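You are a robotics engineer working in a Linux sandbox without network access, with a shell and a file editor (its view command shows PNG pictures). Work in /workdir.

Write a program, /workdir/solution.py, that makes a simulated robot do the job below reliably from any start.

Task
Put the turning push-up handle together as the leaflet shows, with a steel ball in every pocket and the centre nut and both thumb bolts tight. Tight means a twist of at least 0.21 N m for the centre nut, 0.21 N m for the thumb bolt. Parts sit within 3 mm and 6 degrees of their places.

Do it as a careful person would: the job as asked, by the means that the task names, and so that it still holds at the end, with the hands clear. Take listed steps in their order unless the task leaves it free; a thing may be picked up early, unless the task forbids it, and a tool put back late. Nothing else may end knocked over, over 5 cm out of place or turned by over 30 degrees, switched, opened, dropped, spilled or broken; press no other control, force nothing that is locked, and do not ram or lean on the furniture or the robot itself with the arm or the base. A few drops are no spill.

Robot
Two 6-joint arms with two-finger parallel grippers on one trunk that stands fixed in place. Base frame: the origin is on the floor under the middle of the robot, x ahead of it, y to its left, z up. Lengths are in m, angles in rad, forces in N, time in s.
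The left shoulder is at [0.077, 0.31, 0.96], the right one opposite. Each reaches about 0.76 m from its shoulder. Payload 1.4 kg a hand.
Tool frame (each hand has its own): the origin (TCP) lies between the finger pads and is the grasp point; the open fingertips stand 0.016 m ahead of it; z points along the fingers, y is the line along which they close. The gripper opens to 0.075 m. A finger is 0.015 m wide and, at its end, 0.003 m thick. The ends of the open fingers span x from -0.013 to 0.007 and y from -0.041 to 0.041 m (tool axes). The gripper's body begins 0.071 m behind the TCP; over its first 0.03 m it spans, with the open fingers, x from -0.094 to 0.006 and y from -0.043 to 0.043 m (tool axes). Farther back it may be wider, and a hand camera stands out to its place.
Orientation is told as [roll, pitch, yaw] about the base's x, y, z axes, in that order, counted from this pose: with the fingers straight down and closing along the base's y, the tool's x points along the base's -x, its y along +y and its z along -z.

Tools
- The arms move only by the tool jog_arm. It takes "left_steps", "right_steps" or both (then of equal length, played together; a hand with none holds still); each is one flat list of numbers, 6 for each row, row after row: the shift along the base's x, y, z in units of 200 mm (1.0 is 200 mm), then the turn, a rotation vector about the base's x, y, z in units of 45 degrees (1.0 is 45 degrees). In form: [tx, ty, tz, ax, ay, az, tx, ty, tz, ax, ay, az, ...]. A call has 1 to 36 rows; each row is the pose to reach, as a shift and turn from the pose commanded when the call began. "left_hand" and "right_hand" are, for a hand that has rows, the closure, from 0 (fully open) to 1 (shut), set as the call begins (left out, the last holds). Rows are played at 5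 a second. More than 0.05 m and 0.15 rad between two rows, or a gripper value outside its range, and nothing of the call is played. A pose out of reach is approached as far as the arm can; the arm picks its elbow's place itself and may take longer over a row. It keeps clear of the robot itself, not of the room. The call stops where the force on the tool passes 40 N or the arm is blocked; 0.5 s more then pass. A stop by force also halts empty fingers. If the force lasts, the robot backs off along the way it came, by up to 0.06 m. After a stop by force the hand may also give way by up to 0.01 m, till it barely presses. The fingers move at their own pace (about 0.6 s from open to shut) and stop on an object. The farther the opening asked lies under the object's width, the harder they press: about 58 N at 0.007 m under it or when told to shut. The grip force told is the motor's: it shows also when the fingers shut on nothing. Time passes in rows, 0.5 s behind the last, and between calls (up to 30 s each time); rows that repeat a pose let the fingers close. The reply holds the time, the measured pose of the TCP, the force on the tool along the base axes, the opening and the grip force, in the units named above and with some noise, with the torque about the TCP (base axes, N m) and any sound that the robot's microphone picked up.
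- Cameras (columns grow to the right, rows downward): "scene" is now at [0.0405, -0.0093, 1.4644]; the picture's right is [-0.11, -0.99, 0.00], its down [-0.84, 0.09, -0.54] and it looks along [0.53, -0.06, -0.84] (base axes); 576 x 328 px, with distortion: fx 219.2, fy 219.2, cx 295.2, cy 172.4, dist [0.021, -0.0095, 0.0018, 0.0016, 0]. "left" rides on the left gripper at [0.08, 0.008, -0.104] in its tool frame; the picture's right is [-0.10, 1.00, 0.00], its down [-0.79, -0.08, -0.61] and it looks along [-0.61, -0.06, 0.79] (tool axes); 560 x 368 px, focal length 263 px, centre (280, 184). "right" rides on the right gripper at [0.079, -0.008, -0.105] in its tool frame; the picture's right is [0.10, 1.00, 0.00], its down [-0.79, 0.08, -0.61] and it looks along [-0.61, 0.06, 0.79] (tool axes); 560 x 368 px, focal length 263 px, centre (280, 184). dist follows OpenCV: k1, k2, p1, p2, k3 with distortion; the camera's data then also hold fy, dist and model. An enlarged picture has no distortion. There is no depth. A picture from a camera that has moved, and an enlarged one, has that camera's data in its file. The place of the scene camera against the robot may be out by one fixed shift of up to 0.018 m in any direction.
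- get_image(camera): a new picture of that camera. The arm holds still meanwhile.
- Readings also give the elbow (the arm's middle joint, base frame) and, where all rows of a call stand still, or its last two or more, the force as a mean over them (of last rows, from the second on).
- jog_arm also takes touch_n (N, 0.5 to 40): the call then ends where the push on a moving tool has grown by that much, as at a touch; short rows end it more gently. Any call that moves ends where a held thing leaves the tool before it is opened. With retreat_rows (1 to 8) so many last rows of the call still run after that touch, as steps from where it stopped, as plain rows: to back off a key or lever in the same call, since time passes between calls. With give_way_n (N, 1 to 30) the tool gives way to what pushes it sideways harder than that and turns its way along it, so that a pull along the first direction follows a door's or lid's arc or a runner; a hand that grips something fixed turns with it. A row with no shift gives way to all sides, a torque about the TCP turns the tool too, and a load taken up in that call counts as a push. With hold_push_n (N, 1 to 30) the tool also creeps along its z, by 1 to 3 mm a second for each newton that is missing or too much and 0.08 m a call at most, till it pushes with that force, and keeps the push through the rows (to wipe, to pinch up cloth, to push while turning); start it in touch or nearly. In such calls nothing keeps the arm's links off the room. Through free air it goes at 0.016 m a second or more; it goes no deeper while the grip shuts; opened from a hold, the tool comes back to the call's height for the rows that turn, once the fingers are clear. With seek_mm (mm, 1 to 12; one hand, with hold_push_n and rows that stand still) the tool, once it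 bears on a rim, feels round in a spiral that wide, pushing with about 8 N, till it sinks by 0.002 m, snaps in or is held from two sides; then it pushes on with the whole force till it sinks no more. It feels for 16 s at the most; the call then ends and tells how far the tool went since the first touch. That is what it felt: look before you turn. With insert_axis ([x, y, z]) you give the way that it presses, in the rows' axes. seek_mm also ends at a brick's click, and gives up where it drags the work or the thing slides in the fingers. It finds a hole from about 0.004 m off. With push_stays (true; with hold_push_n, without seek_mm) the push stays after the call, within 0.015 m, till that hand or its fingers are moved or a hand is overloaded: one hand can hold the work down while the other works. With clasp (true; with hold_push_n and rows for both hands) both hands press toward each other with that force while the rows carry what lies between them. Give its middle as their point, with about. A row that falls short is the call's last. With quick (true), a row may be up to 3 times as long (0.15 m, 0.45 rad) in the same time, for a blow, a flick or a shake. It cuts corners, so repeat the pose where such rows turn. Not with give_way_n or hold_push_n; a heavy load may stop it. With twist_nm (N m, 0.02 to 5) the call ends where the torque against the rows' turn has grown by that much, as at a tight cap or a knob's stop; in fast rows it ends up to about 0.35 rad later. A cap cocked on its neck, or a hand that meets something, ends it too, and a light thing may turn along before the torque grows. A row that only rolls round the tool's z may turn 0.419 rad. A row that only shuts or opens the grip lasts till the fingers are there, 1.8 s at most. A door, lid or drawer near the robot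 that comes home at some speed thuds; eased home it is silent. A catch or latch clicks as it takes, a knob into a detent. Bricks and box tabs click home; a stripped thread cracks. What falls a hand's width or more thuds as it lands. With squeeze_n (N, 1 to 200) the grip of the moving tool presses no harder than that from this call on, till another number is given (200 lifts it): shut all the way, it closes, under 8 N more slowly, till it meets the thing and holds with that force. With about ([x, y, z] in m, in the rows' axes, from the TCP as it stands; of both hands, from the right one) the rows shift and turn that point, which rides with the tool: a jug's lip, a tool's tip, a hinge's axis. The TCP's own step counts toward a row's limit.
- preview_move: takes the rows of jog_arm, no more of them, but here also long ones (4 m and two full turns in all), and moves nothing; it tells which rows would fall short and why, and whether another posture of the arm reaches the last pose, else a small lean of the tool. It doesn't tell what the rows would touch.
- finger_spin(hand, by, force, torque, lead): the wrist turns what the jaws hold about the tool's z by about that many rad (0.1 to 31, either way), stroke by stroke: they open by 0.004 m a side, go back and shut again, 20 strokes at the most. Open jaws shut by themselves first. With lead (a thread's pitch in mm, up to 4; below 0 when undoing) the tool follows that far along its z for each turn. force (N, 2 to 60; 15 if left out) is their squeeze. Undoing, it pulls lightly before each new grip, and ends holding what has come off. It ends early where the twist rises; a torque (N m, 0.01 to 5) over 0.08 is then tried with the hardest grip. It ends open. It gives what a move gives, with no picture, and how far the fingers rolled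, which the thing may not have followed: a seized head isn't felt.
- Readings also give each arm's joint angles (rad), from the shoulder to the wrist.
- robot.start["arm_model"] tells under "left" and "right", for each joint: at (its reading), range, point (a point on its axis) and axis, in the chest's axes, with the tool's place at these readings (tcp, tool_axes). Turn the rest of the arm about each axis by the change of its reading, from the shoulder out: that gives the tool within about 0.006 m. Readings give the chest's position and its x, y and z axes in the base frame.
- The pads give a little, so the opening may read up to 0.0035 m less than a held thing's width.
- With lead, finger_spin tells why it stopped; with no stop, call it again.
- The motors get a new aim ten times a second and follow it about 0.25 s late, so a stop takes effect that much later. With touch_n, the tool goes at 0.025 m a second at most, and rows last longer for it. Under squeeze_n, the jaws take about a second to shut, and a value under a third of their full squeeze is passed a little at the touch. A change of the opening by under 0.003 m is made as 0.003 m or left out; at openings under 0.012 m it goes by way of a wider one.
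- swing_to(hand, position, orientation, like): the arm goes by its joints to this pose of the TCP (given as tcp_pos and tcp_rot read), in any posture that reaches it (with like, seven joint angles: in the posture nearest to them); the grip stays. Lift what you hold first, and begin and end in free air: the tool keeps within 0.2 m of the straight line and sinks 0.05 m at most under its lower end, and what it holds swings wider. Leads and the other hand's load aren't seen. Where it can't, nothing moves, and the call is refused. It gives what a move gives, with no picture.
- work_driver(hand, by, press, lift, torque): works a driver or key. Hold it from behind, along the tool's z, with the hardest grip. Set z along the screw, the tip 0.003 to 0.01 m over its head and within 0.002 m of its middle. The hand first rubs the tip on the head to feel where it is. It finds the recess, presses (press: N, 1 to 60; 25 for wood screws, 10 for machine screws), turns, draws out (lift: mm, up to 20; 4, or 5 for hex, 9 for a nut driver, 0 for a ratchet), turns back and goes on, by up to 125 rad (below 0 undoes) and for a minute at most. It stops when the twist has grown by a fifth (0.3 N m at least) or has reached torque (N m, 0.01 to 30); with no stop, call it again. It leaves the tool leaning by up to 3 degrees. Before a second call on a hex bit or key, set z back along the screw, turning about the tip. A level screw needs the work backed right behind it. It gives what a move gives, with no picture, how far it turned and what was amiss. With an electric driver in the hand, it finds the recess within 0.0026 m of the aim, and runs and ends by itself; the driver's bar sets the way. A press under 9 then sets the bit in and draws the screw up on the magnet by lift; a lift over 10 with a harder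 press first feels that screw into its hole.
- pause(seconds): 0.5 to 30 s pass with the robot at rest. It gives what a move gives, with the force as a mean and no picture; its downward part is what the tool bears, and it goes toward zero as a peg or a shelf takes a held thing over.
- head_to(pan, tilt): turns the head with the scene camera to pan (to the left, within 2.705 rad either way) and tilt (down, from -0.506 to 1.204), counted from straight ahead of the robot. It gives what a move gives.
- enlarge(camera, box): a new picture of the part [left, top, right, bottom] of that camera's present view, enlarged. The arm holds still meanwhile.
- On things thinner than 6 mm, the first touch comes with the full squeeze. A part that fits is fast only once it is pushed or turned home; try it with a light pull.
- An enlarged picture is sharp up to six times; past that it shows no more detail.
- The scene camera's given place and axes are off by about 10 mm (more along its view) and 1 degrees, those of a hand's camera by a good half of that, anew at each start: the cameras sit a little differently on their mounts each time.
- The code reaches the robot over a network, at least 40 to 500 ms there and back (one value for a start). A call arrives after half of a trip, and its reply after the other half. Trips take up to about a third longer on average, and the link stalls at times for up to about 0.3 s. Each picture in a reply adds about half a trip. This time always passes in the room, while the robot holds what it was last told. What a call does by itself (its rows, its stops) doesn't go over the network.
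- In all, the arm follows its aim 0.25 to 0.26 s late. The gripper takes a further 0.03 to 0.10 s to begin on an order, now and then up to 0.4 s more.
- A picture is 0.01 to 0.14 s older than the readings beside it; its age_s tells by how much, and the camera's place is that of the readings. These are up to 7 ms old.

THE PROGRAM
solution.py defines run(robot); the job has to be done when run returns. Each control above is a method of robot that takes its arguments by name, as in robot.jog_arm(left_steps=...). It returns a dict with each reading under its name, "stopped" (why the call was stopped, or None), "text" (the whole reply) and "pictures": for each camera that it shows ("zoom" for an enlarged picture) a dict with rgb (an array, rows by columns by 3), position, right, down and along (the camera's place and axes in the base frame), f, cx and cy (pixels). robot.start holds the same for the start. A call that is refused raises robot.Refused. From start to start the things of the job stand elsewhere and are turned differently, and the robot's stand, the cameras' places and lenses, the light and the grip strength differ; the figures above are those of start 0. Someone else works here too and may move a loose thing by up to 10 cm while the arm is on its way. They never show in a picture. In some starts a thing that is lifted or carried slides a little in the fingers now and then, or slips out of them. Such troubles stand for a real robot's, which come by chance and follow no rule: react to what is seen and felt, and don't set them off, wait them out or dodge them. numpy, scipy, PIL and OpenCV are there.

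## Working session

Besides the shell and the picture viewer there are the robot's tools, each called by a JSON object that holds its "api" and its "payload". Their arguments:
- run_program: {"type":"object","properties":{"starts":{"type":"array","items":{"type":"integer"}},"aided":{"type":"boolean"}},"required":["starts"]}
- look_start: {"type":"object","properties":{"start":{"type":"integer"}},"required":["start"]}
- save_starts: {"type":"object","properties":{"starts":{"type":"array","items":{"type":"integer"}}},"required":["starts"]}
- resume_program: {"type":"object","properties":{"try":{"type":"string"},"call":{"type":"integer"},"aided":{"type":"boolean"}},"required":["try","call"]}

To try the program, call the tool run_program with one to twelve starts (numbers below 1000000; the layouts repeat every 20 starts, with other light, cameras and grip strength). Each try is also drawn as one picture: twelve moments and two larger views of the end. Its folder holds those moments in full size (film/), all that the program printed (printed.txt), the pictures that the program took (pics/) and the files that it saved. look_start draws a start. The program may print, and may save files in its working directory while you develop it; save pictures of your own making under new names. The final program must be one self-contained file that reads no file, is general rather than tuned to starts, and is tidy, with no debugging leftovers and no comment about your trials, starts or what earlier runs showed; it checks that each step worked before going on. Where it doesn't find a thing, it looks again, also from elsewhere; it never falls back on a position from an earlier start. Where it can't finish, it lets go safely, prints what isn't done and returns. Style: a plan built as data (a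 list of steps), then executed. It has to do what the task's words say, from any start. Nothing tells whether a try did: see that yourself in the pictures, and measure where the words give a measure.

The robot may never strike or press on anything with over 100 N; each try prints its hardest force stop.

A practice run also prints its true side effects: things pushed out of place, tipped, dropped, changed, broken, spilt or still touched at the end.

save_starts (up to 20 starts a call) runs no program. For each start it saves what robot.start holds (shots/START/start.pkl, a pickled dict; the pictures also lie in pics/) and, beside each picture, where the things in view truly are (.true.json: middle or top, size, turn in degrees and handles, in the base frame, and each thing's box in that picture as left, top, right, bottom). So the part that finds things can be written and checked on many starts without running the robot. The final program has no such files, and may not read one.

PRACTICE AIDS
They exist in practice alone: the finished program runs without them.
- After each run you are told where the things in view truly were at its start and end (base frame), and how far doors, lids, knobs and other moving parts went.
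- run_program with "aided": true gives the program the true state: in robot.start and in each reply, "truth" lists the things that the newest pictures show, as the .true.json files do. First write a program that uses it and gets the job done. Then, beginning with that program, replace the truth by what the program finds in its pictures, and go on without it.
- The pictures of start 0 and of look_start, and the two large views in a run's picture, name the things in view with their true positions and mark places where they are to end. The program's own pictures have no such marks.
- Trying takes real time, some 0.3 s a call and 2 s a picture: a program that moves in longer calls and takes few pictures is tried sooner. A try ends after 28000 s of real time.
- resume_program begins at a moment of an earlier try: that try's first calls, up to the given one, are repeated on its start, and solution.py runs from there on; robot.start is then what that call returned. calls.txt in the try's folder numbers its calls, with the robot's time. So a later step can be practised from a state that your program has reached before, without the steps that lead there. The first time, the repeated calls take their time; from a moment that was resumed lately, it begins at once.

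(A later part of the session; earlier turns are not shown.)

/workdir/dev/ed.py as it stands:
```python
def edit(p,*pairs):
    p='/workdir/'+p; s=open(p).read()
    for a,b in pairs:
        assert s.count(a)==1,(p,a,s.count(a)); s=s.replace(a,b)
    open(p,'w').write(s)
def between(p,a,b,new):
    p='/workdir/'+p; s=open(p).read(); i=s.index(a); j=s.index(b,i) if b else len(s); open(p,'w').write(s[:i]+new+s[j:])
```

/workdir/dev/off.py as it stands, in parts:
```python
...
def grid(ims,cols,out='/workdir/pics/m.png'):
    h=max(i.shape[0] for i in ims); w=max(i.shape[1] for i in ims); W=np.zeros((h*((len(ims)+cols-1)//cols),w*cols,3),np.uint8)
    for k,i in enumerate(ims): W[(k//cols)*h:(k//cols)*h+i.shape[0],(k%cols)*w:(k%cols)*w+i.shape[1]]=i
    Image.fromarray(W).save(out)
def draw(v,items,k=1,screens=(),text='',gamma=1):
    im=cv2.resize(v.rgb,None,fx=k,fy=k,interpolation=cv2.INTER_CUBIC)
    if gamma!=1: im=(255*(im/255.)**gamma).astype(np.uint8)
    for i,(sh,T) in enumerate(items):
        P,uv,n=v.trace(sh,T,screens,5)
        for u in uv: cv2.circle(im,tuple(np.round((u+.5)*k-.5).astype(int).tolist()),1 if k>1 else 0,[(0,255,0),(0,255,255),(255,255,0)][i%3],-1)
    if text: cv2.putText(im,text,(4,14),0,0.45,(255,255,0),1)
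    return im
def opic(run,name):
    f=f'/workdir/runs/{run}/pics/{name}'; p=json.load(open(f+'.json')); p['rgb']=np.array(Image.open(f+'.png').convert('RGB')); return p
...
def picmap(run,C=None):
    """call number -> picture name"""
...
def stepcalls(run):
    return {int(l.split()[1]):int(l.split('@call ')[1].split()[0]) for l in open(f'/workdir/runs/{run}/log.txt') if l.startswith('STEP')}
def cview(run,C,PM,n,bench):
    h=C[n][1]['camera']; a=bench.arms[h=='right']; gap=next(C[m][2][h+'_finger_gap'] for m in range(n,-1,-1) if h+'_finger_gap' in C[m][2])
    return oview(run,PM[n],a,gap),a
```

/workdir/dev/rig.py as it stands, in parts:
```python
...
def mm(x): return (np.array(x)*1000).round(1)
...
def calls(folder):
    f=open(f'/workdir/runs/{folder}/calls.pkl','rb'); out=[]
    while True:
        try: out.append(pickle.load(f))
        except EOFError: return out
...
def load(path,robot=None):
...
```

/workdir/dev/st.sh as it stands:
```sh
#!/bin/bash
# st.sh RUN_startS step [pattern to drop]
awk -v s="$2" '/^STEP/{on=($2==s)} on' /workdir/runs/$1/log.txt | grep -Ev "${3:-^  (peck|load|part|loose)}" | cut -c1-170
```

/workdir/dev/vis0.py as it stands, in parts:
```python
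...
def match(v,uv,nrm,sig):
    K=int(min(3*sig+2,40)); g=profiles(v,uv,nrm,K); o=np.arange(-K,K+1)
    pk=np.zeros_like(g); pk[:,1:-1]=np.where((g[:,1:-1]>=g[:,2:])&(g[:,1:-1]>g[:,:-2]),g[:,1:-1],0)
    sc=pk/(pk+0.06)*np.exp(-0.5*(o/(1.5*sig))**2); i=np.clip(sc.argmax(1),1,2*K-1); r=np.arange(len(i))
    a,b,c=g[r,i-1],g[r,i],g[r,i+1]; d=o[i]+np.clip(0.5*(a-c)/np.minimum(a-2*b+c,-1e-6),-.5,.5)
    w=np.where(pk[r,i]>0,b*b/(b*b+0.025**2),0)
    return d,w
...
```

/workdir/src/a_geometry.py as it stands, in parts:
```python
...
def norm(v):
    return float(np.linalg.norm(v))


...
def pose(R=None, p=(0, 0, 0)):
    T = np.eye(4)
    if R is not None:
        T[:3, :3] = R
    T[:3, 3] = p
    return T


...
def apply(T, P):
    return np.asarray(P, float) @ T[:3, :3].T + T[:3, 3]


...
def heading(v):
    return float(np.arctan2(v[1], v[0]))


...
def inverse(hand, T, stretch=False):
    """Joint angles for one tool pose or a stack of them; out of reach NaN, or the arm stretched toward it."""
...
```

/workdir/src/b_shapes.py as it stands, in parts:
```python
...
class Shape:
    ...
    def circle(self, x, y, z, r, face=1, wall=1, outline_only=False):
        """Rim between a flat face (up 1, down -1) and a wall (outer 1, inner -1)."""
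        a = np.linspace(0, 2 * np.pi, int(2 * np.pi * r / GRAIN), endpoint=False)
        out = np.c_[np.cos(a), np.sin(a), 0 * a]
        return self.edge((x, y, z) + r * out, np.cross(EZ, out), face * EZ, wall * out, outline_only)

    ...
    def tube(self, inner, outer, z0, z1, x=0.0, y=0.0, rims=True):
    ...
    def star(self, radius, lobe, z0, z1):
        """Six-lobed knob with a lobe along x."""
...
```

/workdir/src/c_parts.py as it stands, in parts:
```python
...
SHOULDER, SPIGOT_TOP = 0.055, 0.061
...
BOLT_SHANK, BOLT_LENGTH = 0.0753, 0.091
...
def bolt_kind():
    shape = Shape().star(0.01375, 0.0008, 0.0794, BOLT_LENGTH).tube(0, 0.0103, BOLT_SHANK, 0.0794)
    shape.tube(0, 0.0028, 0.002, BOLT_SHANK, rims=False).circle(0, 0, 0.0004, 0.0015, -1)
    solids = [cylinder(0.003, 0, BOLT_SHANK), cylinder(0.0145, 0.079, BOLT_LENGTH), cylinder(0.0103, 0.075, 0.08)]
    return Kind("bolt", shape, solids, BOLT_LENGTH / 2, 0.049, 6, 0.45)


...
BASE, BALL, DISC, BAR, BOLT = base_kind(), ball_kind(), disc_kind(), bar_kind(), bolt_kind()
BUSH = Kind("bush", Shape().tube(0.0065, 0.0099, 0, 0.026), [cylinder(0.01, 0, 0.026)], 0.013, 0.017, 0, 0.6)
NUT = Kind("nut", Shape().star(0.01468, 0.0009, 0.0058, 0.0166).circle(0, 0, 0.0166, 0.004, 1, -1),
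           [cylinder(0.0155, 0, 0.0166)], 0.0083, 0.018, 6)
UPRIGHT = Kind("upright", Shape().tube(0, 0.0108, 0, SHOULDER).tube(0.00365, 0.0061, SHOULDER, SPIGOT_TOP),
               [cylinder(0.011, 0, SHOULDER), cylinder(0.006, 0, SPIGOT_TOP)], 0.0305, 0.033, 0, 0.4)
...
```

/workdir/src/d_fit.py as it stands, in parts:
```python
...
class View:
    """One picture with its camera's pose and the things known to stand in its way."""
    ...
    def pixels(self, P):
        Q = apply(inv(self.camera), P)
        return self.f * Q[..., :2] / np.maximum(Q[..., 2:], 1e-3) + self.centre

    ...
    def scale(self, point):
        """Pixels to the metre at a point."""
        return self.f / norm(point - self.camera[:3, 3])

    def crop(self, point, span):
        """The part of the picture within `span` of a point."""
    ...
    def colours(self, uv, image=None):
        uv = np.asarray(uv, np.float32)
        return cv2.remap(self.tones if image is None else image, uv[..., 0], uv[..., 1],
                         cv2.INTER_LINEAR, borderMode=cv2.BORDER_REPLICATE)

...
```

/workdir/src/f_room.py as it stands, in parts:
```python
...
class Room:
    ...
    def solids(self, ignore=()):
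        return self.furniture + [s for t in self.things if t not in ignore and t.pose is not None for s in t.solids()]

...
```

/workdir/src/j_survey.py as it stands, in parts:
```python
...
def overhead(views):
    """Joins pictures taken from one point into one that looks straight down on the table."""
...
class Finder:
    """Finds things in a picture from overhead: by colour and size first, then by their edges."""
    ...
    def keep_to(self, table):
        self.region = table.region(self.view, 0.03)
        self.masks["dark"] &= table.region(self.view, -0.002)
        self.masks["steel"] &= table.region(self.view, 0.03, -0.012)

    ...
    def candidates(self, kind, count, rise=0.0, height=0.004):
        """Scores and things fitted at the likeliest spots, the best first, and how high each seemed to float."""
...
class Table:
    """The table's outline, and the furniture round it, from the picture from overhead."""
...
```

```bash
cd /workdir; python - <<'E'
exec(open('dev/ed.py').read())
edit('src/c_parts.py',("star(0.01468, 0.0009, 0.0058, 0.0166).circle(0, 0, 0.0166, 0.004, 1, -1)","star(0.0149, 0.0009, 0.0049, 0.0159).circle(0, 0, 0.0159, 0.004, 1, -1)"),
("star(0.01375, 0.0008, 0.0794, BOLT_LENGTH).tube(0, 0.0103, BOLT_SHANK","star(0.01392, 0.0008, 0.0794, BOLT_LENGTH).tube(0, 0.0104, BOLT_SHANK"),
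("tube(0, 0.0108, 0, SHOULDER)","tube(0, 0.01088, 0, SHOULDER)"),("tube(0.0065, 0.0099, 0, 0.026)","tube(0.0065, 0.00985, 0, 0.026)"))
E
dev/st.sh 048_start14 13 '^  (peck|load|part| wrench)' | awk 'NR<12||NR%6==0||!/stroke/' | head -50; dev/st.sh 048_start14 14 xxx | head -30
```

```text
STEP 13 tighten the nut @call 847 t=1709
 stance left 0.05 0 [ 40. -80.]
  stroke 0 119 [ 0.   2.7 -3.4] 0.06 0.0302
  stroke 1 119 [-0.3  4.9 -3.2] 0.05 0.0295
  stroke 2 120 [ 1.1  0.3 -1.4] 0.06 0.0295
  stroke 3 119 [ 0.6  1.4 -2.5] 0.07 0.0295
  stroke 4 119 [ 0.8 -0.  -0.8] 0.06 0.0299
  stroke 5 120 [ 0.3  1.  -0.5] 0.06 0.0302
  stroke 6 120 [ 0.5 -0.  -0.7] 0.06 0.0302
  stroke 7 119 [ 1.1  1.5 -1.1] 0.11 0.0295
  stroke 8 120 [ 1.   0.4 -1.4] 0.06 0.0302
  stroke 9 120 [ 1.5  0.4 -0.8] 0.07 0.0295
  stroke 15 120 [ 1.1  0.3 -2. ] 0.04 0.0295
  stroke 21 119 [ 1.1 -0.  -1.1] 0.07 0.0299
  stroke 27 119 [ 1.4  0.1 -2.1] -0.0 0.0295
  stroke 33 119 [ 1.3  1.  -1.9] 0.07 0.0302
tighten the nut: the nut doesn't get tight
  survey base [0.455 0.13  0.752] weak {'ball': 0.27} missing [] built 9
 stance left 1.48 0 [ 40. -80.]
tighten the nut: the handle's nut isn't where it was
  survey base [0.454 0.131 0.752] weak {'ball': 0.32} missing [] built 9
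 stance left 1.48 0 [ 40. -80.]
tighten the nut: the handle's nut isn't where it was
  survey base [0.454 0.131 0.752] weak {'ball': 0.28} missing [] built 9
 stance left 1.48 0 [ 40. -80.]
tighten the nut: the handle's nut isn't where it was
  survey base [0.454 0.131 0.752] weak {'ball': 0.32} missing [] built 9
 stance left 1.48 0 [ 40. -80.]
   ! stopped in row 6 (left hand): the torque grew by the amount asked; the commanded pose is now the measured one stops so far: 2 | stopped in row 6 (left hand): the tor
  stroke 1 19 [ -0.8  -0.7 -10.3] -0.03 0.0292
  stroke 7 119 [ 0.9  1.7 -1. ] 0.06 0.0299
  stroke 13 119 [1.  3.  0.7] 0.09 0.0299
   ! stopped in row 17 (left hand): the torque grew by the amount asked; the commanded pose is now the measured one stops so far: 2 | stopped in row 17 (left hand): the t
  TRUTH base[0,0,27] bush[0,0,25] disc[0,0,41] nut[0,0,46]
STEP 14 put the first upright into its socket @call 1416 t=3254
 take upright [0.535 0.391 0.77 ] left cost 0.09 [10, 10] [22. 36.] 0
  loose upright 0.69 190 [ 2.4  4.2  1.6  2.5 -0.3  0.5]
  loose upright 0.73 241 [-0.2 -0.   0.5  1.2 -0.9 -1.2]
  load 0.9 172 [-0.3  0.3  1.   7.6 -9.7 -0.3] 0.0212
  load 0.89 172 [-0.1 -0.   0.   0.1  0.1  0. ] 0.0212
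  part disc 0.4 289 [ -2.3  -1.6  -1.    1.1   0.7 -12.1]
  part disc 0.52 242 [  -0.6    3.3   -2.2   -0.7   -1.2 -177.8]
  LOOK upright at [-3.8  5.6 23.7] err fwd/side/up [ 7.5 -4.2 -9.3] sight 33 tilt 0.3
  foot [ 1.3  0.8 -1.3] 0.2
  part upright 0.3 325 [ 0.5 -3.   1.5 -0.7 -0.4  0. ]
put the first upright into its socket: the upright doesn't sit in its place
  survey base [0.452 0.133 0.752] weak {'ball': 0.27} missing [] built 9
 take upright [0.318 0.191 0.77 ] left cost 0.09 [10, 10] [22. 36.] 0
  loose upright 0.83 191 [-0.5  0.5  0.8  0.3 -1.5  0.7]
  loose upright 0.84 240 [-0.7  0.8  0.1  1.5  0.4 10.9]
  load 0.89 168 [  0.6   0.1  -0.2  -1.6 -20.   -0.1] 0.0205
  load 0.86 170 [-0.2  0.1  0.   0.7  1.1  0. ] 0.0205
  part disc 0.95 301 [ 2.3  0.9 -0.1 -0.7 -1.1  7.9]
  LOOK upright at [-1.5 -3.4 25.2] err fwd/side/up [-1.8  0.5  1.2] sight 32 tilt 0.4
  foot [-2.6  0.4  1.1] 0.4
  part upright 0.85 311 [-2.2  1.1  2.1  1.   1.3  0. ]
  TRUTH base[0,0,27] bush[0,0,25] disc[0,0,41] upright[50,23,75] nut[0,0,46]
```

```bash
cd /workdir; python - <<'E'
exec(open('dev/rig.py').read())
C=calls('048_start14'); last=None
for n in range(835,1420):
    tr=C[n][2].get('truth') or []
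    u=[t for t in tr if 'nut' in t['name']]; b=[t for t in tr if 'base' in t['name']]; d=[t for t in tr if 'disc' in t['name']]
    if u and b and d:
        s=(round(u[0]['centre'][2]*1000),u[0]['tilt'],tuple(mm(np.array(u[0]['centre'])-b[0]['centre'])[:2]//2),round(d[0]['yaw']/10))
        if s!=last: print(n,mm(u[0]['centre']),u[0]['tilt'],u[0]['yaw'],'base',mm(b[0]['centre']),b[0]['yaw'],'disc',d[0]['yaw'],end=' | ') if n<900 or s[0]!=last[0] or s[3]!=last[3] else 0
        last=s
E
echo; dev/st.sh 048_start14 12 '^  (peck|load)' | tail -6
```

```text
835 [458. 122. 802.] 1 -85.0 base [458. 122. 767.] -104.0 disc 32.0 | 836 [458. 122. 805.] 1 -85.0 base [458. 122. 767.] -104.0 disc 32.0 | 837 [458. 122. 796.] 1 -85.0 base [458. 122. 767.] -104.0 disc 32.0 | 844 [457. 123. 797.] 5 -85.0 base [458. 122. 767.] -104.0 disc 32.0 | 845 [458. 122. 796.] 5 -86.0 base [458. 122. 767.] -104.0 disc 31.0 | 860 [458. 123. 796.] 4 -87.0 base [458. 122. 767.] -104.0 disc 31.0 | 861 [457. 122. 796.] 1 154.0 base [458. 122. 767.] -104.0 disc 31.0 | 862 [458. 122. 796.] 5 161.0 base [458. 122. 767.] -104.0 disc 31.0 | 863 [458. 123. 796.] 3 -127.0 base [458. 122. 767.] -104.0 disc 31.0 | 864 [458. 123. 795.] 5 -123.0 base [458. 122. 767.] -104.0 disc 31.0 | 867 [458. 123. 796.] 3 -125.0 base [458. 123. 767.] -104.0 disc 31.0 | 868 [457. 123. 796.] 2 116.0 base [458. 123. 767.] -104.0 disc 31.0 | 869 [458. 122. 795.] 5 128.0 base [458. 123. 767.] -104.0 disc 31.0 | 870 [457. 123. 796.] 3 -169.0 base [458. 123. 767.] -104.0 disc 31.0 | 873 [458. 123. 795.] 4 -162.0 base [458. 123. 767.] -104.0 disc 31.0 | 876 [458. 123. 796.] 4 -159.0 base [458. 123. 767.] -104.0 disc 31.0 | 878 [458. 122. 795.] 4 82.0 base [457. 123. 767.] -104.0 disc 31.0 | 879 [457. 123. 796.] 2 144.0 base [457. 123.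 767.] -104.0 disc 31.0 | 880 [458. 123. 795.] 4 144.0 base [457. 123. 767.] -104.0 disc 31.0 | 883 [457. 123. 797.] 2 145.0 base [457. 123. 767.] -104.0 disc 31.0 | 884 [457. 124. 796.] 4 25.0 base [457. 123. 767.] -104.0 disc 31.0 | 885 [457. 123. 795.] 4 26.0 base [457. 123. 767.] -104.0 disc 31.0 | 886 [457. 124. 796.] 3 87.0 base [457. 123. 767.] -104.0 disc 31.0 | 889 [457. 124. 795.] 4 94.0 base [457. 123. 767.] -104.0 disc 31.0 | 892 [457. 124. 796.] 3 94.0 base [457. 123. 767.] -104.0 disc 31.0 | 894 [457. 123. 795.] 4 -25.0 base [457. 123. 767.] -104.0 disc 30.0 | 895 [454. 128. 798.] 33 14.0 base [456. 123. 767.] -104.0 disc 30.0 | 896 [454. 128. 798.] 34 14.0 base [456. 123. 767.] -104.0 disc 30.0 | 897 [457. 123. 795.] 4 14.0 base [456. 123. 767.] -104.0 disc 30.0 | 898 [457. 124. 796.] 3 14.0 base [456. 123. 767.] -104.0 disc 30.0 | 899 [456. 123. 796.] 2 -106.0 base [456. 123. 767.] -104.0 disc 30.0 | 900 [457. 123. 795.] 4 -105.0 base [456. 123. 767.] -104.0 disc 30.0 | 901 [456. 124. 796.] 3 -32.0 base [456. 123. 767.] -104.0 disc 30.0 | 904 [457. 124. 795.] 4 -53.0 base [456. 123. 767.] -104.0 disc 30.0 | 906 [456. 124. 796.] 2 -52.0 base [456. 124. 767.] -104.0 disc 30.0 | 908 [457. 123. 795.] 4 -171.0 base [456. 124. 767.] -104.0 disc 30.0 | 909 [456. 124. 796.] 2 -99.0 base [456. 124. 767.] -104.0 disc 30.0 | 910 [456. 124. 795.] 4 -94.0 base [456. 124. 767.] -104.0 disc 30.0 | 913 [456. 124. 796.] 2 -95.0 base [456. 124. 767.] -104.0 disc 30.0 | 915 [456. 124. 795.] 4 146.0 base [456. 124. 767.] -104.0 disc 30.0 | 916 [456. 124. 796.] 2 -154.0 base [456. 124. 767.] -104.0 disc 30.0 | 919 [456. 124. 795.] 4 -143.0 base [456. 124. 767.] -104.0 disc 30.0 | 923 [456. 124. 796.] 3 97.0 base [456. 124. 767.] -104.0 disc 30.0 | 924 [456. 124. 795.] 3 97.0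 base [456. 124. 767.] -104.0 disc 30.0 | 925 [456. 124. 796.] 3 174.0 base [456. 124. 767.] -104.0 disc 30.0 | 926 [456. 124. 795.] 3 -161.0 base [456. 124. 767.] -104.0 disc 30.0 | 930 [456. 124. 796.] 3 83.0 base [456. 124. 767.] -104.0 disc 30.0 | 931 [456. 124. 795.] 3 84.0 base [456. 124. 767.] -104.0 disc 30.0 | 932 [455. 124. 796.] 2 143.0 base [456. 124. 767.] -104.0 disc 30.0 | 935 [456. 124. 795.] 3 157.0 base [456. 124. 767.] -104.0 disc 30.0 | 938 [455. 125. 796.] 2 156.0 base [455. 125. 767.] -104.0 disc 30.0 | 939 [455. 125. 795.] 3 36.0 base [455. 125. 767.] -104.0 disc 30.0 | 941 [455. 125. 796.] 4 114.0 base [455. 125. 767.] -104.0 disc 30.0 | 942 [455. 125. 795.] 3 115.0 base [455. 125. 767.] -104.0 disc 30.0 | 973 [454. 126. 796.] 3 -19.0 base [455. 125. 767.] -104.0 disc 29.0 | 974 [455. 126. 795.] 3 -10.0 base [455. 125. 767.] -104.0 disc 29.0 | 980 [454. 126. 796.] 3 -49.0 base [454. 126. 767.] -104.0 disc 29.0 | 983 [454. 126. 795.] 3 -36.0 base [454. 126. 767.] -104.0 disc 29.0 | 985 [454. 126. 796.] 3 -34.0 base [454. 126. 767.] -104.0 disc 29.0 | 986 [454. 126. 795.] 3 -153.0 base [454. 126. 767.] -104.0 disc 29.0 | 988 [454. 126. 796.] 3 -82.0 base [454. 126. 767.] -104.0 disc 29.0 | 989 [454. 126. 795.] 3 -80.0 base [454. 126. 767.] -104.0 disc 29.0 | 1004 [453. 127. 796.] 2 -139.0 base [453. 127. 767.] -104.0 disc 29.0 | 1005 [453. 127. 795.] 3 -131.0 base [453. 127. 767.] -104.0 disc 29.0 | 1027 [453. 127. 796.] 4 100.0 base [453. 127. 767.] -104.0 disc 29.0 | 1030 [453. 127. 795.] 3 117.0 base [453. 127. 767.] -104.0 disc 29.0 | 1036 [452. 127. 796.] 5 104.0 base [453. 127. 767.] -104.0 disc 29.0 | 1037 [453. 127. 795.] 3 113.0 base [453. 127. 767.] -104.0 disc 29.0 | 1075 [452. 128. 796.] 4 -85.0 base [452. 128. 767.] -104.0 disc 28.0 | 1078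 [452. 128. 795.] 3 -75.0 base [452. 128. 767.] -104.0 disc 28.0 | 1146 [450. 131. 796.] 5 41.0 base [450. 130. 767.] -104.0 disc 28.0 | 1148 [451. 130. 795.] 2 55.0 base [450. 130. 767.] -104.0 disc 28.0 | 1193 [450. 131. 794.] 0 50.0 base [450. 130. 767.] -104.0 disc 28.0 | 1194 [450. 130. 795.] 4 51.0 base [450. 130. 767.] -104.0 disc 28.0 | 1195 [450. 130. 794.] 0 50.0 base [450. 130. 767.] -104.0 disc 28.0 | 1213 [450. 130. 795.] 3 51.0 base [450. 130. 767.] -104.0 disc 28.0 | 1216 [450. 131. 794.] 0 48.0 base [450. 130. 767.] -104.0 disc 28.0 | 1236 [450. 130. 795.] 4 47.0 base [450. 130. 767.] -104.0 disc 28.0 | 1240 [451. 130. 794.] 0 49.0 base [450. 130. 767.] -104.0 disc 28.0 | 1275 [450. 131. 793.] 0 -114.0 base [450. 131. 767.] -104.0 disc 27.0 | 1295 [449. 131. 792.] 0 -106.0 base [449. 131. 767.] -105.0 disc 26.0 | 1310 [449. 132. 791.] 0 18.0 base [449. 132. 767.] -105.0 disc 26.0 | 1324 [449. 132. 791.] 0 145.0 base [449. 132. 767.] -105.0 disc 25.0 | 1333 [449. 132. 790.] 0 27.0 base [449. 132. 767.] -105.0 disc 25.0 | 1348 [449. 132. 789.] 0 149.0 base [449. 132. 767.] -105.0 disc 25.0 | 1367 [449. 132. 788.] 0 151.0 base [449. 132. 767.] -106.0 disc 24.0 | 1379 [448. 133. 787.] 0 -89.0 base [448. 133. 767.] -106.0 disc 24.0 | 1394 [448. 133. 786.] 0 34.0 base [448. 133. 767.] -106.0 disc 24.0 | 
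  part disc 0.93 475 [-0.1  0.9 -0.1 -0.2 -3.6  9.2]
  LOOK nut at [ 0.2 -1.5  2.2] err fwd/side/up [-1.8 -0.4  1.5] sight 34 tilt 0.1
  part disc 0.91 474 [ 0.3  0.8  0.1 -0.1 -3.5  1.1]
  LOOK nut at [-1.4  0.7 -4.5] err fwd/side/up [-1.5 -0.1  1.8] sight 36 tilt 0.4
  part nut 0.53 205 [-0.1  0.6  2.3 -0.1  0.6  6.2]
  TRUTH base[0,0,27] bush[0,0,34]t5 disc[0,0,41] nut[0,0,56]t5
```

```bash
cd /workdir; dev/st.sh 048_start14 13 '^  (peck|load| wrench)' | tail -5; python - <<'E'
exec(open('dev/off.py').read())
run='048_start14'; C=calls(run); PM=picmap(run,C); b=load(f'runs/{run}/step14.pkl')
print(b.handle['disc'].middle,heading(b.handle['disc'].pose[:3,0])/DEG,[ (t['centre'],t['yaw']) for t in C[1415][2]['truth'] if 'disc' in t['name']])
ns=[n for n in range(1410,1450) if n in PM and C[n][1].get('camera')!='scene']; print(ns)
ims=[]
for n in (ns[0],ns[5]):
    v,a=cview(run,C,PM,n,b); ims.append(draw(v,[(DISC.shape,b.handle['disc'].pose)]))
grid(ims,2)
import re,collections
Q=collections.defaultdict(list)
for f in glob.glob('runs/048_*/log.txt'):
    for l in open(f):
        m=re.match(r'  (part|loose) (\w+) ([\d.]+)',l)
        if m: Q[m[1],m[2]].append(float(m[3]))
for k,v in sorted(Q.items()): print(k,len(v),np.percentile(v,[0,2,5,10,25,50]))
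E
```

```text
  stroke 19 116 [ 0.9  5.6 -0.4] 0.0 0.0299
  part nut 0.87 205 [  0.8   1.6  -0.1  -1.1  -1.5 -17.9]
  part disc 0.41 402 [-3.9  3.1 -3.7 -0.8  1.8  4.8]
  part disc 0.44 399 [-3.9  3.  -4.  -0.  -0.1 14. ]
  TRUTH base[0,0,27] bush[0,0,25] disc[0,0,41] nut[0,0,46]
[0.448 0.136 0.791] 28.91932376767374 [([0.448, 0.133, 0.781], 24.0)]
[1415, 1416, 1419, 1422, 1429, 1431, 1432, 1433, 1442]
('loose', 'ball') 150 [0.1   0.299 0.605 0.658 0.79  0.84 ]
('loose', 'bar') 24 [0.43  0.499 0.585 0.622 0.665 0.7  ]
('loose', 'bolt') 18 [0.65  0.704 0.786 0.81  0.83  0.855]
('loose', 'bush') 30 [0.69  0.725 0.759 0.779 0.812 0.85 ]
('loose', 'disc') 28 [0.42  0.425 0.451 0.525 0.58  0.93 ]
('loose', 'nut') 26 [0.    0.065 0.133 0.145 0.2   0.92 ]
('loose', 'upright') 20 [0.69  0.705 0.728 0.73  0.748 0.795]
('part', 'ball') 71 [0.58  0.658 0.67  0.71  0.81  0.86 ]
('part', 'bar') 36 [0.22  0.248 0.275 0.29  0.662 0.84 ]
('part', 'base') 215 [0.68  0.73  0.824 0.864 0.89  0.91 ]
('part', 'bolt') 30 [0.2   0.484 0.69  0.708 0.72  0.74 ]
('part', 'bush') 8 [0.8   0.804 0.81  0.821 0.837 0.855]
('part', 'disc') 104 [0.4   0.445 0.852 0.88  0.9   0.93 ]
('part', 'nut') 117 [0.33  0.386 0.458 0.556 0.69  0.81 ]
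('part', 'upright') 10 [0.3   0.392 0.529 0.759 0.835 0.87 ]
```

View /workdir/pics/m.png

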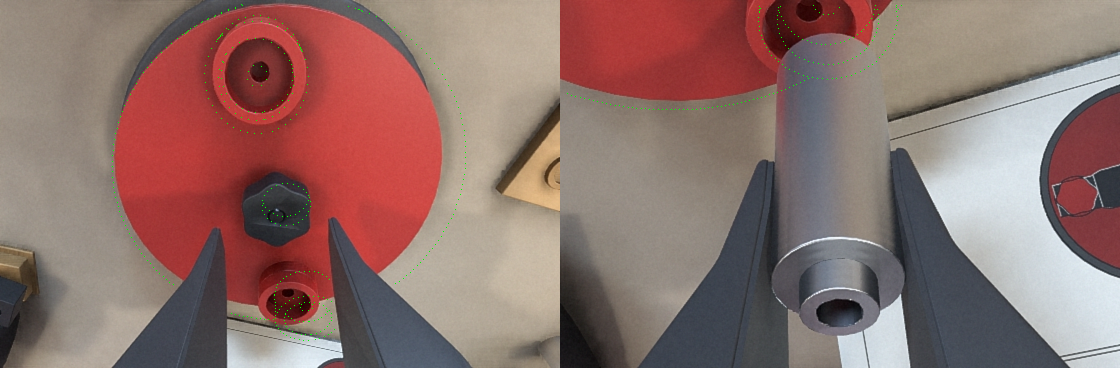

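```bash
cd /workdir; grep -E "TRUTH|STEP|survey|take|^[a-z]" runs/048_start19/log.txt | tail -22 | cut -c1-190; dev/st.sh 048_start11 16 '^  (peck)' | cut -c1-200 | head -30;  dev/st.sh 048_start5 8 | head -4; dev/st.sh 048_start15 8 | head -4
```

```text
STEP 5 put ball 4 into a pocket @call 201 t=390
 take ball [0.526 0.38  0.748] left cost 1.7 [0, 0] [16. 30.] 0
  TRUTH base[0,0,27] ball[3,51,20] ball[46,24,20]t27 ball[-43,27,20]t5 ball[-47,-24,20]t28
STEP 6 put ball 5 into a pocket @call 226 t=428
 take ball [ 0.443 -0.088  0.748] right cost 1.66 [0, 0] [16. 30.] 0
  TRUTH base[0,0,27] ball[3,51,20] ball[-2,-53,20]t18 ball[46,24,20]t27 ball[-43,27,20]t5 ball[-47,-24,20]t28
STEP 7 put ball 6 into a pocket @call 253 t=464
 take ball [0.658 0.457 0.748] left cost 6.44 [50, 50] [16. 26.] 0
put ball 6 into a pocket: the fingers missed the ball
  survey base [0.432 0.025 0.752] weak {'block': 0.39, 'ball': 0.05} missing ['ball'] built 6
 take ball [0.277 0.067 0.748] right cost 1.79 [0, 0] [16. 30.] 0
put ball 6 into a pocket: the ball isn't where it was seen
  survey base [0.432 0.025 0.752] weak {'block': 0.39, 'ball': 0.04} missing ['ball'] built 6
 take ball [ 0.448 -0.154  0.748] right cost 1.79 [0, 0] [16. 30.] 0
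put ball 6 into a pocket: the ball isn't where it was seen
  survey base [0.432 0.025 0.752] weak {'block': 0.38, 'ball': 0.05} missing ['ball'] built 6
 take ball [0.364 0.334 0.748] left cost 2.04 [0, 0] [16. 30.] 0
put ball 6 into a pocket: the ball isn't where it was seen
  survey base [0.432 0.025 0.752] weak {'block': 0.39, 'ball': 0.05} missing ['ball'] built 6
 take ball [ 0.397 -0.043  0.76 ] right cost 1.89 [0, 0] [16. 30.] 0
put ball 6 into a pocket: the ball isn't where it was seen
  TRUTH base[0,0,27] ball[3,51,20] ball[-2,-53,20]t18 ball[46,24,20]t27 ball[-43,27,20]t5 ball[-47,-24,20]t28
STEP 16 put the bar on the uprights @call 1372 t=2413
 take bar [ 0.747 -0.215  0.756] right cost 4.59 [45, 45] [32.5 42.5] 0
  loose bar 0.72 245 [2.9 0.4 2.4 9.5 6.9 0.2]
  loose bar 0.43 160 [  18.1    5.6    2.2 -815.  -648.8  185.4]
put the bar on the uprights: the bar isn't where it was seen
   ! stopped in row 3 (right hand): the force on the tool passed its limit at 40 N (the readings are from after the stop); the commanded pose is now the measured one stop
put the bar on the uprights: the right arm didn't get through a move (stopped in row 3 (right hand): the force on the tool passed its limit at 40 N (the readings are from
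  survey base [0.53  0.073 0.752] weak {} missing [] built 12
 take bar [ 0.742 -0.215  0.756] right cost 3.8 [39, 36] [32.5 42.5] 0
  loose bar 0.68 222 [  9.2   6.2   4.1 -97.3 -64.1  26.5]
  loose bar 0.68 265 [ 3.5  0.8 -0.7 42.4 28.8 15.8]
   ! stopped in row 4 (right hand): the force on the tool passed its limit at 40 N (the readings are from after the stop); the commanded pose is now the measured one stop
put the bar on the uprights: the right arm didn't get through a move (stopped in row 4 (right hand): the force on the tool passed its limit at 40 N (the readings are from
  survey base [0.53  0.073 0.752] weak {} missing [] built 12
 take bar [ 0.739 -0.211  0.756] right cost 4.28 [36, 35] [32.5 42.5] 0
  loose bar 0.67 223 [ 0.8 -0.9  2.8 -1.2 -4.1 36.6]
  loose bar 0.65 262 [  9.4   2.5  -0.2 -53.2 -33.3   8.8]
   ! stopped in row 3 (right hand): the force on the tool passed its limit at 40 N (the readings are from after the stop); the commanded pose is now the measured one stop
put the bar on the uprights: the right arm didn't get through a move (stopped in row 3 (right hand): the force on the tool passed its limit at 40 N (the readings are from
  survey base [0.53  0.073 0.752] weak {} missing [] built 12
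 take bar [ 0.738 -0.21   0.756] right cost 4.06 [37, 36] [32.5 42.5] 0
  loose bar 0.7 221 [ -0.   -1.    2.8 348.4 169.1   1.7]
  loose bar 0.65 248 [ 0.2 -2.  -0.3  0.5 -0.2 17.5]
  load 0.92 282 [  6.7   3.5  -0.4  22.6 -58.  -38.4] 0.0282
 take bar [ 0.487 -0.08   0.756] left cost 1.28 [10, 20] [32.5 46.5] 0
  loose bar 0.74 185 [ -0.6  -2.5  -1.1 345.9 200.5  36.1]
  loose bar 0.65 241 [ -1.   -0.9  -0.2 -12.3  -6.6   0.6]
  load 0.94 171 [  0.5   1.2   3.  -17.3  86.4 -12. ] 0.0318
   ! None left hand out of reach, approached as far as the arm can: row 4 (row 4: joint 4 at its end (1 is at the shoulder); short by 0.011 m and 0.0 rad) | stops so far:
put the bar on the uprights: the left arm didn't get through a move (out of reach)
STEP 8 see that every pocket holds a ball @call 223 t=429
  survey base [0.466 0.134 0.752] weak {'bolt': 0.38} missing [] built 6
see that every pocket holds a ball: the ball can't be taken so as to fit it
  survey base [0.466 0.134 0.752] weak {'bolt': 0.38} missing [] built 6
STEP 8 see that every pocket holds a ball @call 227 t=460
  survey base [0.495 0.043 0.752] weak {} missing [] built 6
see that every pocket holds a ball: the ball can't be taken so as to fit it
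  survey base [0.495 0.043 0.752] weak {} missing [] built 6
```

```bash
cd /workdir; python - <<'E'
exec(open('dev/off.py').read())
run='048_start11'; C=calls(run); PM=picmap(run,C); b=load(f'runs/{run}/step16.pkl'); print(b.table.pose[:2,3],b.table.half,heading(b.table.pose[:3,0]))
ims=[]
for n in range(1372,1392):
    nm,k,r=C[n]; t=[(t['centre'],t['yaw'],t['tilt']) for t in r.get('truth') or [] if t['name']=='grip bar']
    if nm=='jog_arm' and 'right_steps' in k and n<1384: print(n,len(k['right_steps'])//6,mm(r['right_tcp_pos']),r['right_tcp_rot'],r['right_ft_force'],t,(r['stopped'] or '')[:30],[l for l in r['text'].split('\n') if 'leant' in l])
    if n in PM and k.get('camera')=='right' and len(ims)<2: ims.append(opic(run,PM[n])['rgb'])
run='048_start19'; C=calls(run); PM=picmap(run,C); b=load(f'runs/{run}/step7.pkl')
for T,h,_ in b.table.solids()[3:]: print(T[:3,3],h,T[:3,0])
for n in range(253,272):
    nm,k,r=C[n]; t=[(t['centre']) for t in r.get('truth') or [] if 'ball' in t['name'] and t['centre'][0]>.55]
    if nm=='jog_arm' and 'left_steps' in k: print(n,len(k['left_steps'])//6,mm(r['left_tcp_pos']),r['left_tcp_rot'],r['left_finger_gap'],r['left_ft_force'],t)
    if n in PM and k.get('camera')=='left' and len(ims)<4: ims.append(opic(run,PM[n])['rgb'])
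print([t for r in C[:10] for t in r[2].get('truth') or [] if 'leaf' in t['name']][:1])
grid(ims,2)
E
```

```text
[0.603 0.079] [0.241 0.465 0.   ] -0.00318955474593463
1374 1 [ 239.8 -442.9 1052.1] [-0.006, -0.398, -0.527] [0.1, 0.3, 1.0] [([0.745, -0.218, 0.756], 38.0, 0)]  []
1375 23 [ 705.2 -251.1  813.3] [-0.033, -0.819, 0.663] [-2.8, 1.0, 0.2] [([0.745, -0.218, 0.756], 38.0, 0)]  []
1377 5 [ 711.1 -251.2  821.1] [-0.051, -0.83, 0.676] [-4.1, 0.0, 0.6] [([0.745, -0.218, 0.756], 38.0, 0)]  []
1378 6 [ 715.3 -242.5  781.9] [-0.028, -0.815, 0.668] [-6.8, 0.8, -0.6] [([0.745, -0.218, 0.756], 38.0, 0)]  []
1380 2 [ 706.8 -244.4  771.6] [0.011, -0.78, 0.64] [-18.7, 0.0, -0.1] [([0.741, -0.215, 0.756], 38.0, 17)]  []
1381 3 [ 703.  -244.1  761.7] [0.031, -0.768, 0.628] [8.0, 0.5, -0.9] [([0.742, -0.217, 0.756], 37.0, 10)] stopped in row 3 (right hand): []
1382 2 [ 703.1 -244.5  766.1] [0.028, -0.771, 0.63] [5.3, -0.9, -0.5] [([0.742, -0.217, 0.756], 37.0, 10)]  []
1383 3 [ 702.9 -242.7  767.8] [0.035, -0.775, 0.63] [-8.5, 0.3, 1.8] [([0.742, -0.217, 0.756], 37.0, 10)]  []
[0.666 0.207 0.879] [0.017 0.212 0.16 ] [ 0.906  0.003 -0.423]
[0.661 0.207 0.741] [0.075 0.212 0.002] [1.    0.003 0.   ]
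255 1 [ 246.4  432.4 1049.7] [-0.014, -0.356, 0.522] 0.027 [1.0, -0.8, 0.1] []
256 28 [642.9 469.7 786.9] [-0.007, -0.892, -0.503] 0.027 [0.5, -0.2, 0.4] []
258 6 [662.5 454.8 783.1] [-0.003, -0.899, -0.513] 0.027 [-2.5, -0.7, 1.2] [[0.659, 0.454, 0.748]]
259 5 [667.4 449.  769.6] [-0.014, -0.894, -0.506] 0.027 [-2.2, -0.7, 0.2] [[0.659, 0.454, 0.748]]
261 5 [672.4 445.3 772.1] [-0.007, -0.897, -0.511] 0.027 [-2.4, -1.9, 0.3] [[0.659, 0.454, 0.748]]
262 11 [675.2 441.4 762. ] [-0.013, -0.895, -0.508] 0.027 [8.1, 4.0, -1.2] [[0.659, 0.454, 0.748]]
263 6 [678.5 441.6 761.7] [-0.009, -0.897, -0.503] 0.027 [7.3, 4.0, -0.4] [[0.659, 0.454, 0.748]]
264 8 [679.2 442.2 760.2] [0.004, -0.901, -0.517] 0.0266 [-0.2, 0.7, 4.5] [[0.659, 0.454, 0.748]]
265 7 [679.3 442.  759.8] [0.004, -0.901, -0.518] 0.0266 [-3.9, -0.3, 3.7] [[0.659, 0.454, 0.748]]
266 7 [679.6 441.7 759.6] [0.002, -0.901, -0.518] 0.0266 [-1.2, 1.8, 6.0] [[0.659, 0.454, 0.748]]
267 7 [679.7 441.6 759.2] [-0.01, -0.897, -0.504] 0.0266 [-5.6, 0.2, 7.1] [[0.659, 0.454, 0.748]]
268 5 [682.1 443.5 759.4] [0.003, -0.897, -0.511] 0.0 [-3.3, 1.0, 5.7] [[0.659, 0.454, 0.748]]
269 3 [685.  447.3 759.9] [0.038, -0.902, -0.532] 0.0259 [0.9, 2.9, 4.6] [[0.659, 0.454, 0.748]]
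270 4 [684.3 448.2 762.1] [0.042, -0.906, -0.534] 0.0259 [-0.1, 0.3, 0.3] [[0.659, 0.454, 0.748]]
271 3 [684.8 448.6 762.2] [0.045, -0.908, -0.536] 0.036 [2.2, 0.2, -0.4] [[0.659, 0.454, 0.748]]
[]
```

View /workdir/pics/m.png

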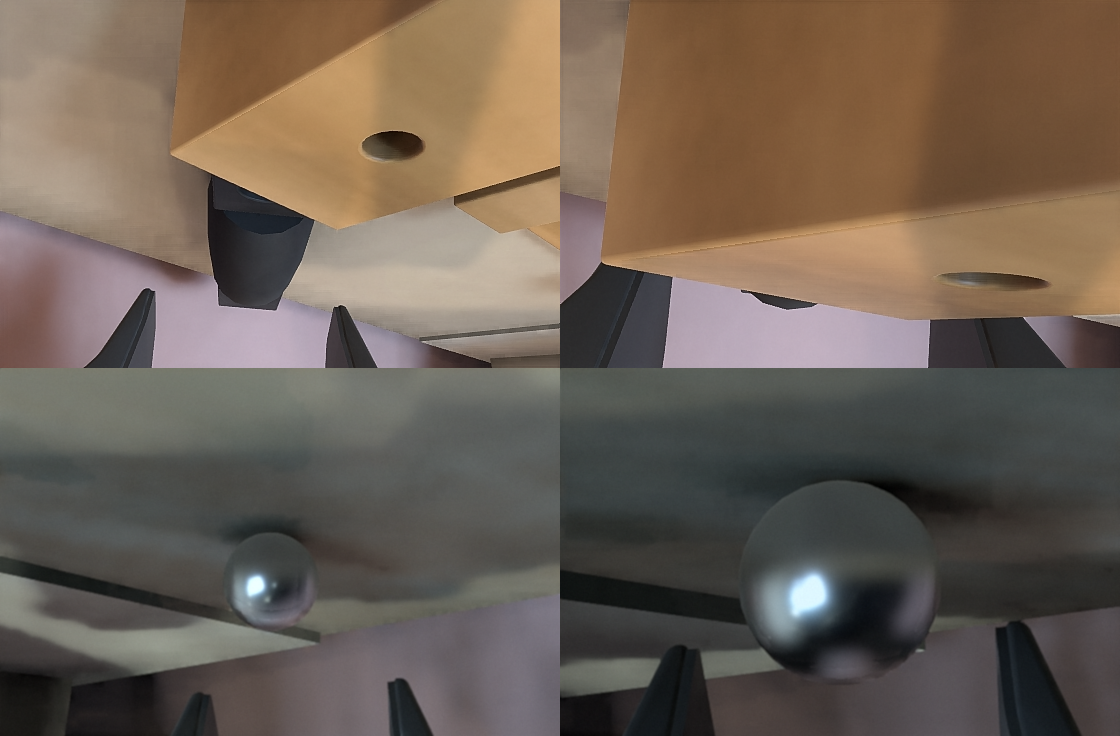

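```bash
cd /workdir; python - <<'E'
exec(open('dev/off.py').read())
run='048_start11'; C=calls(run)
def rd(r,h): return pose(Rotation.from_euler('xyz',r[h+'_tcp_rot']).as_matrix()@DOWN,r[h+'_tcp_pos'])
for n in range(1372,len(C)):
    nm,k,r=C[n]
    if nm=='jog_arm' and (r['stopped'] or 'out of reach' in r['text'] or n in (1378,1380)):
        h='left' if 'left_steps' in k else 'right'; q=inverse(h,rd(r,h),True)
        print(n,h,len(k[h+'_steps'])//6,mm(r[h+'_tcp_pos']),q,'bend',round(q[2]+np.arctan2(*FOREARM),2),r[h+'_ft_force'],[l[:230] for l in r['text'].split('\n') if 'reach' in l or 'leant' in l])
        if 'reach' in r['text']:
            p=next(C[m][2] for m in range(n-1,0,-1) if h+'_tcp_pos' in C[m][2]); print('   before',inverse(h,rd(p,h),True),mm(p[h+'_tcp_pos']),mm(np.reshape(k[h+'_steps'],(-1,6))[:6,:3]*.2).tolist())
print(C[0][2]['arm_model']['left'] if 'arm_model' in C[0][2] else '')
E
```

```text
1378 right 6 [ 715.3 -242.5  781.9] [ 0.008  1.421 -1.119 -1.014  0.437  0.482] bend 0.21 [-6.8, 0.8, -0.6] []
1380 right 2 [ 706.8 -244.4  771.6] [ 0.005  1.438 -1.134 -0.971  0.44   0.485] bend 0.2 [-18.7, 0.0, -0.1] []
1381 right 3 [ 703.  -244.1  761.7] [ 0.004  1.451 -1.128 -0.972  0.445  0.484] bend 0.2 [8.0, 0.5, -0.9] []
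1408 right 6 [ 711.5 -224.4  760.8] [ 0.146  1.454 -1.139 -0.993  0.019  0.556] bend 0.19 [7.4, 1.6, -0.9] []
1434 right 19 [ 695.3 -228.8  757.1] [ 0.108  1.433 -1.117 -0.93   0.121  0.421] bend 0.21 [9.8, 1.0, -2.3] []
1492 left 18 [368.3 148.4 996. ] [-0.296  0.415 -0.286 -0.045 -0.091  1.147] bend 1.04 [-2.1, 0.9, -1.2] ['left hand out of reach, approached as far as the arm can: row 4 (row 4: joint 4 at its end (1 is at the shoulder); short by 0.011 m and 0.0 rad)']
   before [-0.314  0.38  -0.243 -0.063 -0.089  0.999] [355.6 149.7 997. ] [[-1.0, 3.9, 1.5], [-1.4, 5.5, 2.1], [6.4, 2.4, 0.5], [25.4, -5.3, -4.7], [43.5, -12.9, -11.7], [60.3, -20.3, -20.4]]
{'at': [-0.81856, 0.40771, 0.0, 1.41633, 1.30516, 1.58476, -0.81716], 'range': [[-2.58309, 3.01942], [-1.53589, 2.05949], [0.0, 0.0], [0.03491, 3.05433], [-1.53589, 1.53589], [0.03491, 3.10669], [-2.05949, 2.05949]], 'point': [[0.06, 0.3, -0.0409], [0.0737, 0.3146, 0.0], [0.0737, 0.3146, 0.0], [0.1452, 0.391, 0.2424], [0.3175, 0.5752, 0.239], [0.3451, 0.6047, 0.1655], [0.3181, 0.5765, 0.1298]], 'axis': [[0.0, 0.0, -1.0], [-0.7302, 0.6833, 0.0], [0.0, 0.0, 0.0], [-0.7302, 0.6833, 0.0], [-0.7302, 0.6833, 0.0], [0.6832, 0.7301, 0.0123], [0.0018, -0.0185, 0.9998]], 'slides': [False, False, False, False, False, False, False], 'tcp': [0.2739, 0.5789, -0.0011], 'tool_axes': [[-1.0, -0.0015, 0.0017], [-0.0014, 0.9998, 0.0185], [-0.0018, 0.0185, -0.9998]]}
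```

```bash
cd /workdir; cat > dev/t38.py <<'E'
exec(open('dev/off.py').read())
def gleam(view,centre):
    ring=np.array([r*rz(a)[:2,0] for r in (0.25,0.5,0.75) for a in np.arange(12)*np.pi/6+r])
    uv=view.pixels(centre)+ring*BALL_RADIUS*view.scale(centre)
    return view.colours(uv[None])[0].mean(1)
rows=[]
for run in [f'048_start{s}' for s in (2,5,10,11,12,13,14,15,16,17,18,19)]:
    C=calls(run); PM=picmap(run,C); S=stepcalls(run)
    for step in (1,2,8):
        if step not in S: continue
        b=load(f'runs/{run}/step{step}.pkl'); lo=S[step-1] if step<3 else S[8]
        g=[n for n in range(lo,lo+200) if n<len(C) and C[n][0]=='get_image']
        if step==1: continue
        n0=g[0] if step==8 else [n for n in g if n<S[2]][-1]
        view=overhead([View(opic(run,PM[n])) for n in range(n0+1,n0+14)]); view.camera=b.head_error@view.camera
        f=Finder(view); f.keep_to(Table(f)); base=f.candidates(BASE,3)[0][1]
        balls=[np.array(t['centre']) for t in C[n0][2]['truth'] if 'ball' in t['name']]; bc=[np.array(t['centre']) for t in C[n0][2]['truth'] if 'base' in t['name']][0]
        ref=np.median([gleam(view,apply(base.pose,rz(np.pi/6)@p+PLATE_TOP*EZ)) for p in POCKETS])
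        o=[]
        for p in POCKETS:
            c=apply(base.pose,p+.02*EZ); full=any(norm((x-bc-(c-base.middle))[:2])<.006 for x in balls); L=gleam(view,c)-ref
            o.append((full,L.mean(),L.std(),np.percentile(L,85)))
        o=np.array(o); print(run,step,int(o[:,0].sum()),'mean',o[:,1].min().round(2),o[:,1].max().round(2),'std',o[:,2].min().round(2),o[:,2].max().round(2),'p85',o[:,3].min().round(2),o[:,3].max().round(2))
        if step==8: rows.append(cv2.resize(view.crop(base.middle,.09).rgb,(240,240)))
grid(rows,4)
E
time python dev/t38.py
```

```text
048_start2 2 0 mean -0.33 -0.26 std 0.11 0.15 p85 -0.2 -0.15
048_start2 8 5 mean 0.15 0.37 std 0.21 0.43 p85 0.5 0.66
048_start5 2 0 mean -0.4 -0.3 std 0.09 0.11 p85 -0.3 -0.21
048_start5 8 6 mean 0.32 0.43 std 0.19 0.28 p85 0.62 0.69
048_start10 2 0 mean -0.36 -0.29 std 0.08 0.12 p85 -0.25 -0.18
048_start10 8 6 mean 0.34 0.4 std 0.16 0.24 p85 0.56 0.6
048_start11 2 0 mean -0.56 -0.28 std 0.07 0.1 p85 -0.47 -0.18
048_start11 8 6 mean 0.28 0.43 std 0.18 0.23 p85 0.48 0.65
048_start12 2 0 mean -0.32 -0.26 std 0.09 0.12 p85 -0.24 -0.17
048_start12 8 6 mean 0.31 0.4 std 0.24 0.32 p85 0.61 0.65
048_start13 2 0 mean -0.4 -0.3 std 0.09 0.13 p85 -0.28 -0.19
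048_start13 8 6 mean 0.33 0.39 std 0.19 0.24 p85 0.56 0.66
048_start14 2 0 mean -0.34 -0.29 std 0.08 0.13 p85 -0.24 -0.18
048_start14 8 6 mean 0.14 0.39 std 0.18 0.41 p85 0.52 0.63
048_start15 2 0 mean -0.37 -0.29 std 0.08 0.1 p85 -0.29 -0.19
048_start15 8 6 mean 0.36 0.43 std 0.18 0.26 p85 0.6 0.63
048_start16 2 0 mean -0.37 -0.29 std 0.09 0.11 p85 -0.27 -0.19
048_start16 8 5 mean 0.28 0.38 std 0.17 0.27 p85 0.53 0.58
048_start17 2 0 mean -0.33 -0.27 std 0.09 0.11 p85 -0.24 -0.17
048_start17 8 6 mean 0.18 0.36 std 0.22 0.41 p85 0.54 0.65
048_start18 2 0 mean -0.37 -0.32 std 0.06 0.08 p85 -0.3 -0.23
048_start18 8 3 mean 0.34 0.48 std 0.18 0.29 p85 0.63 0.69
048_start19 2 0 mean -0.33 -0.29 std 0.09 0.15 p85 -0.22 -0.16
real	1m10.847s
user	1m10.332s
sys	0m3.194s
```

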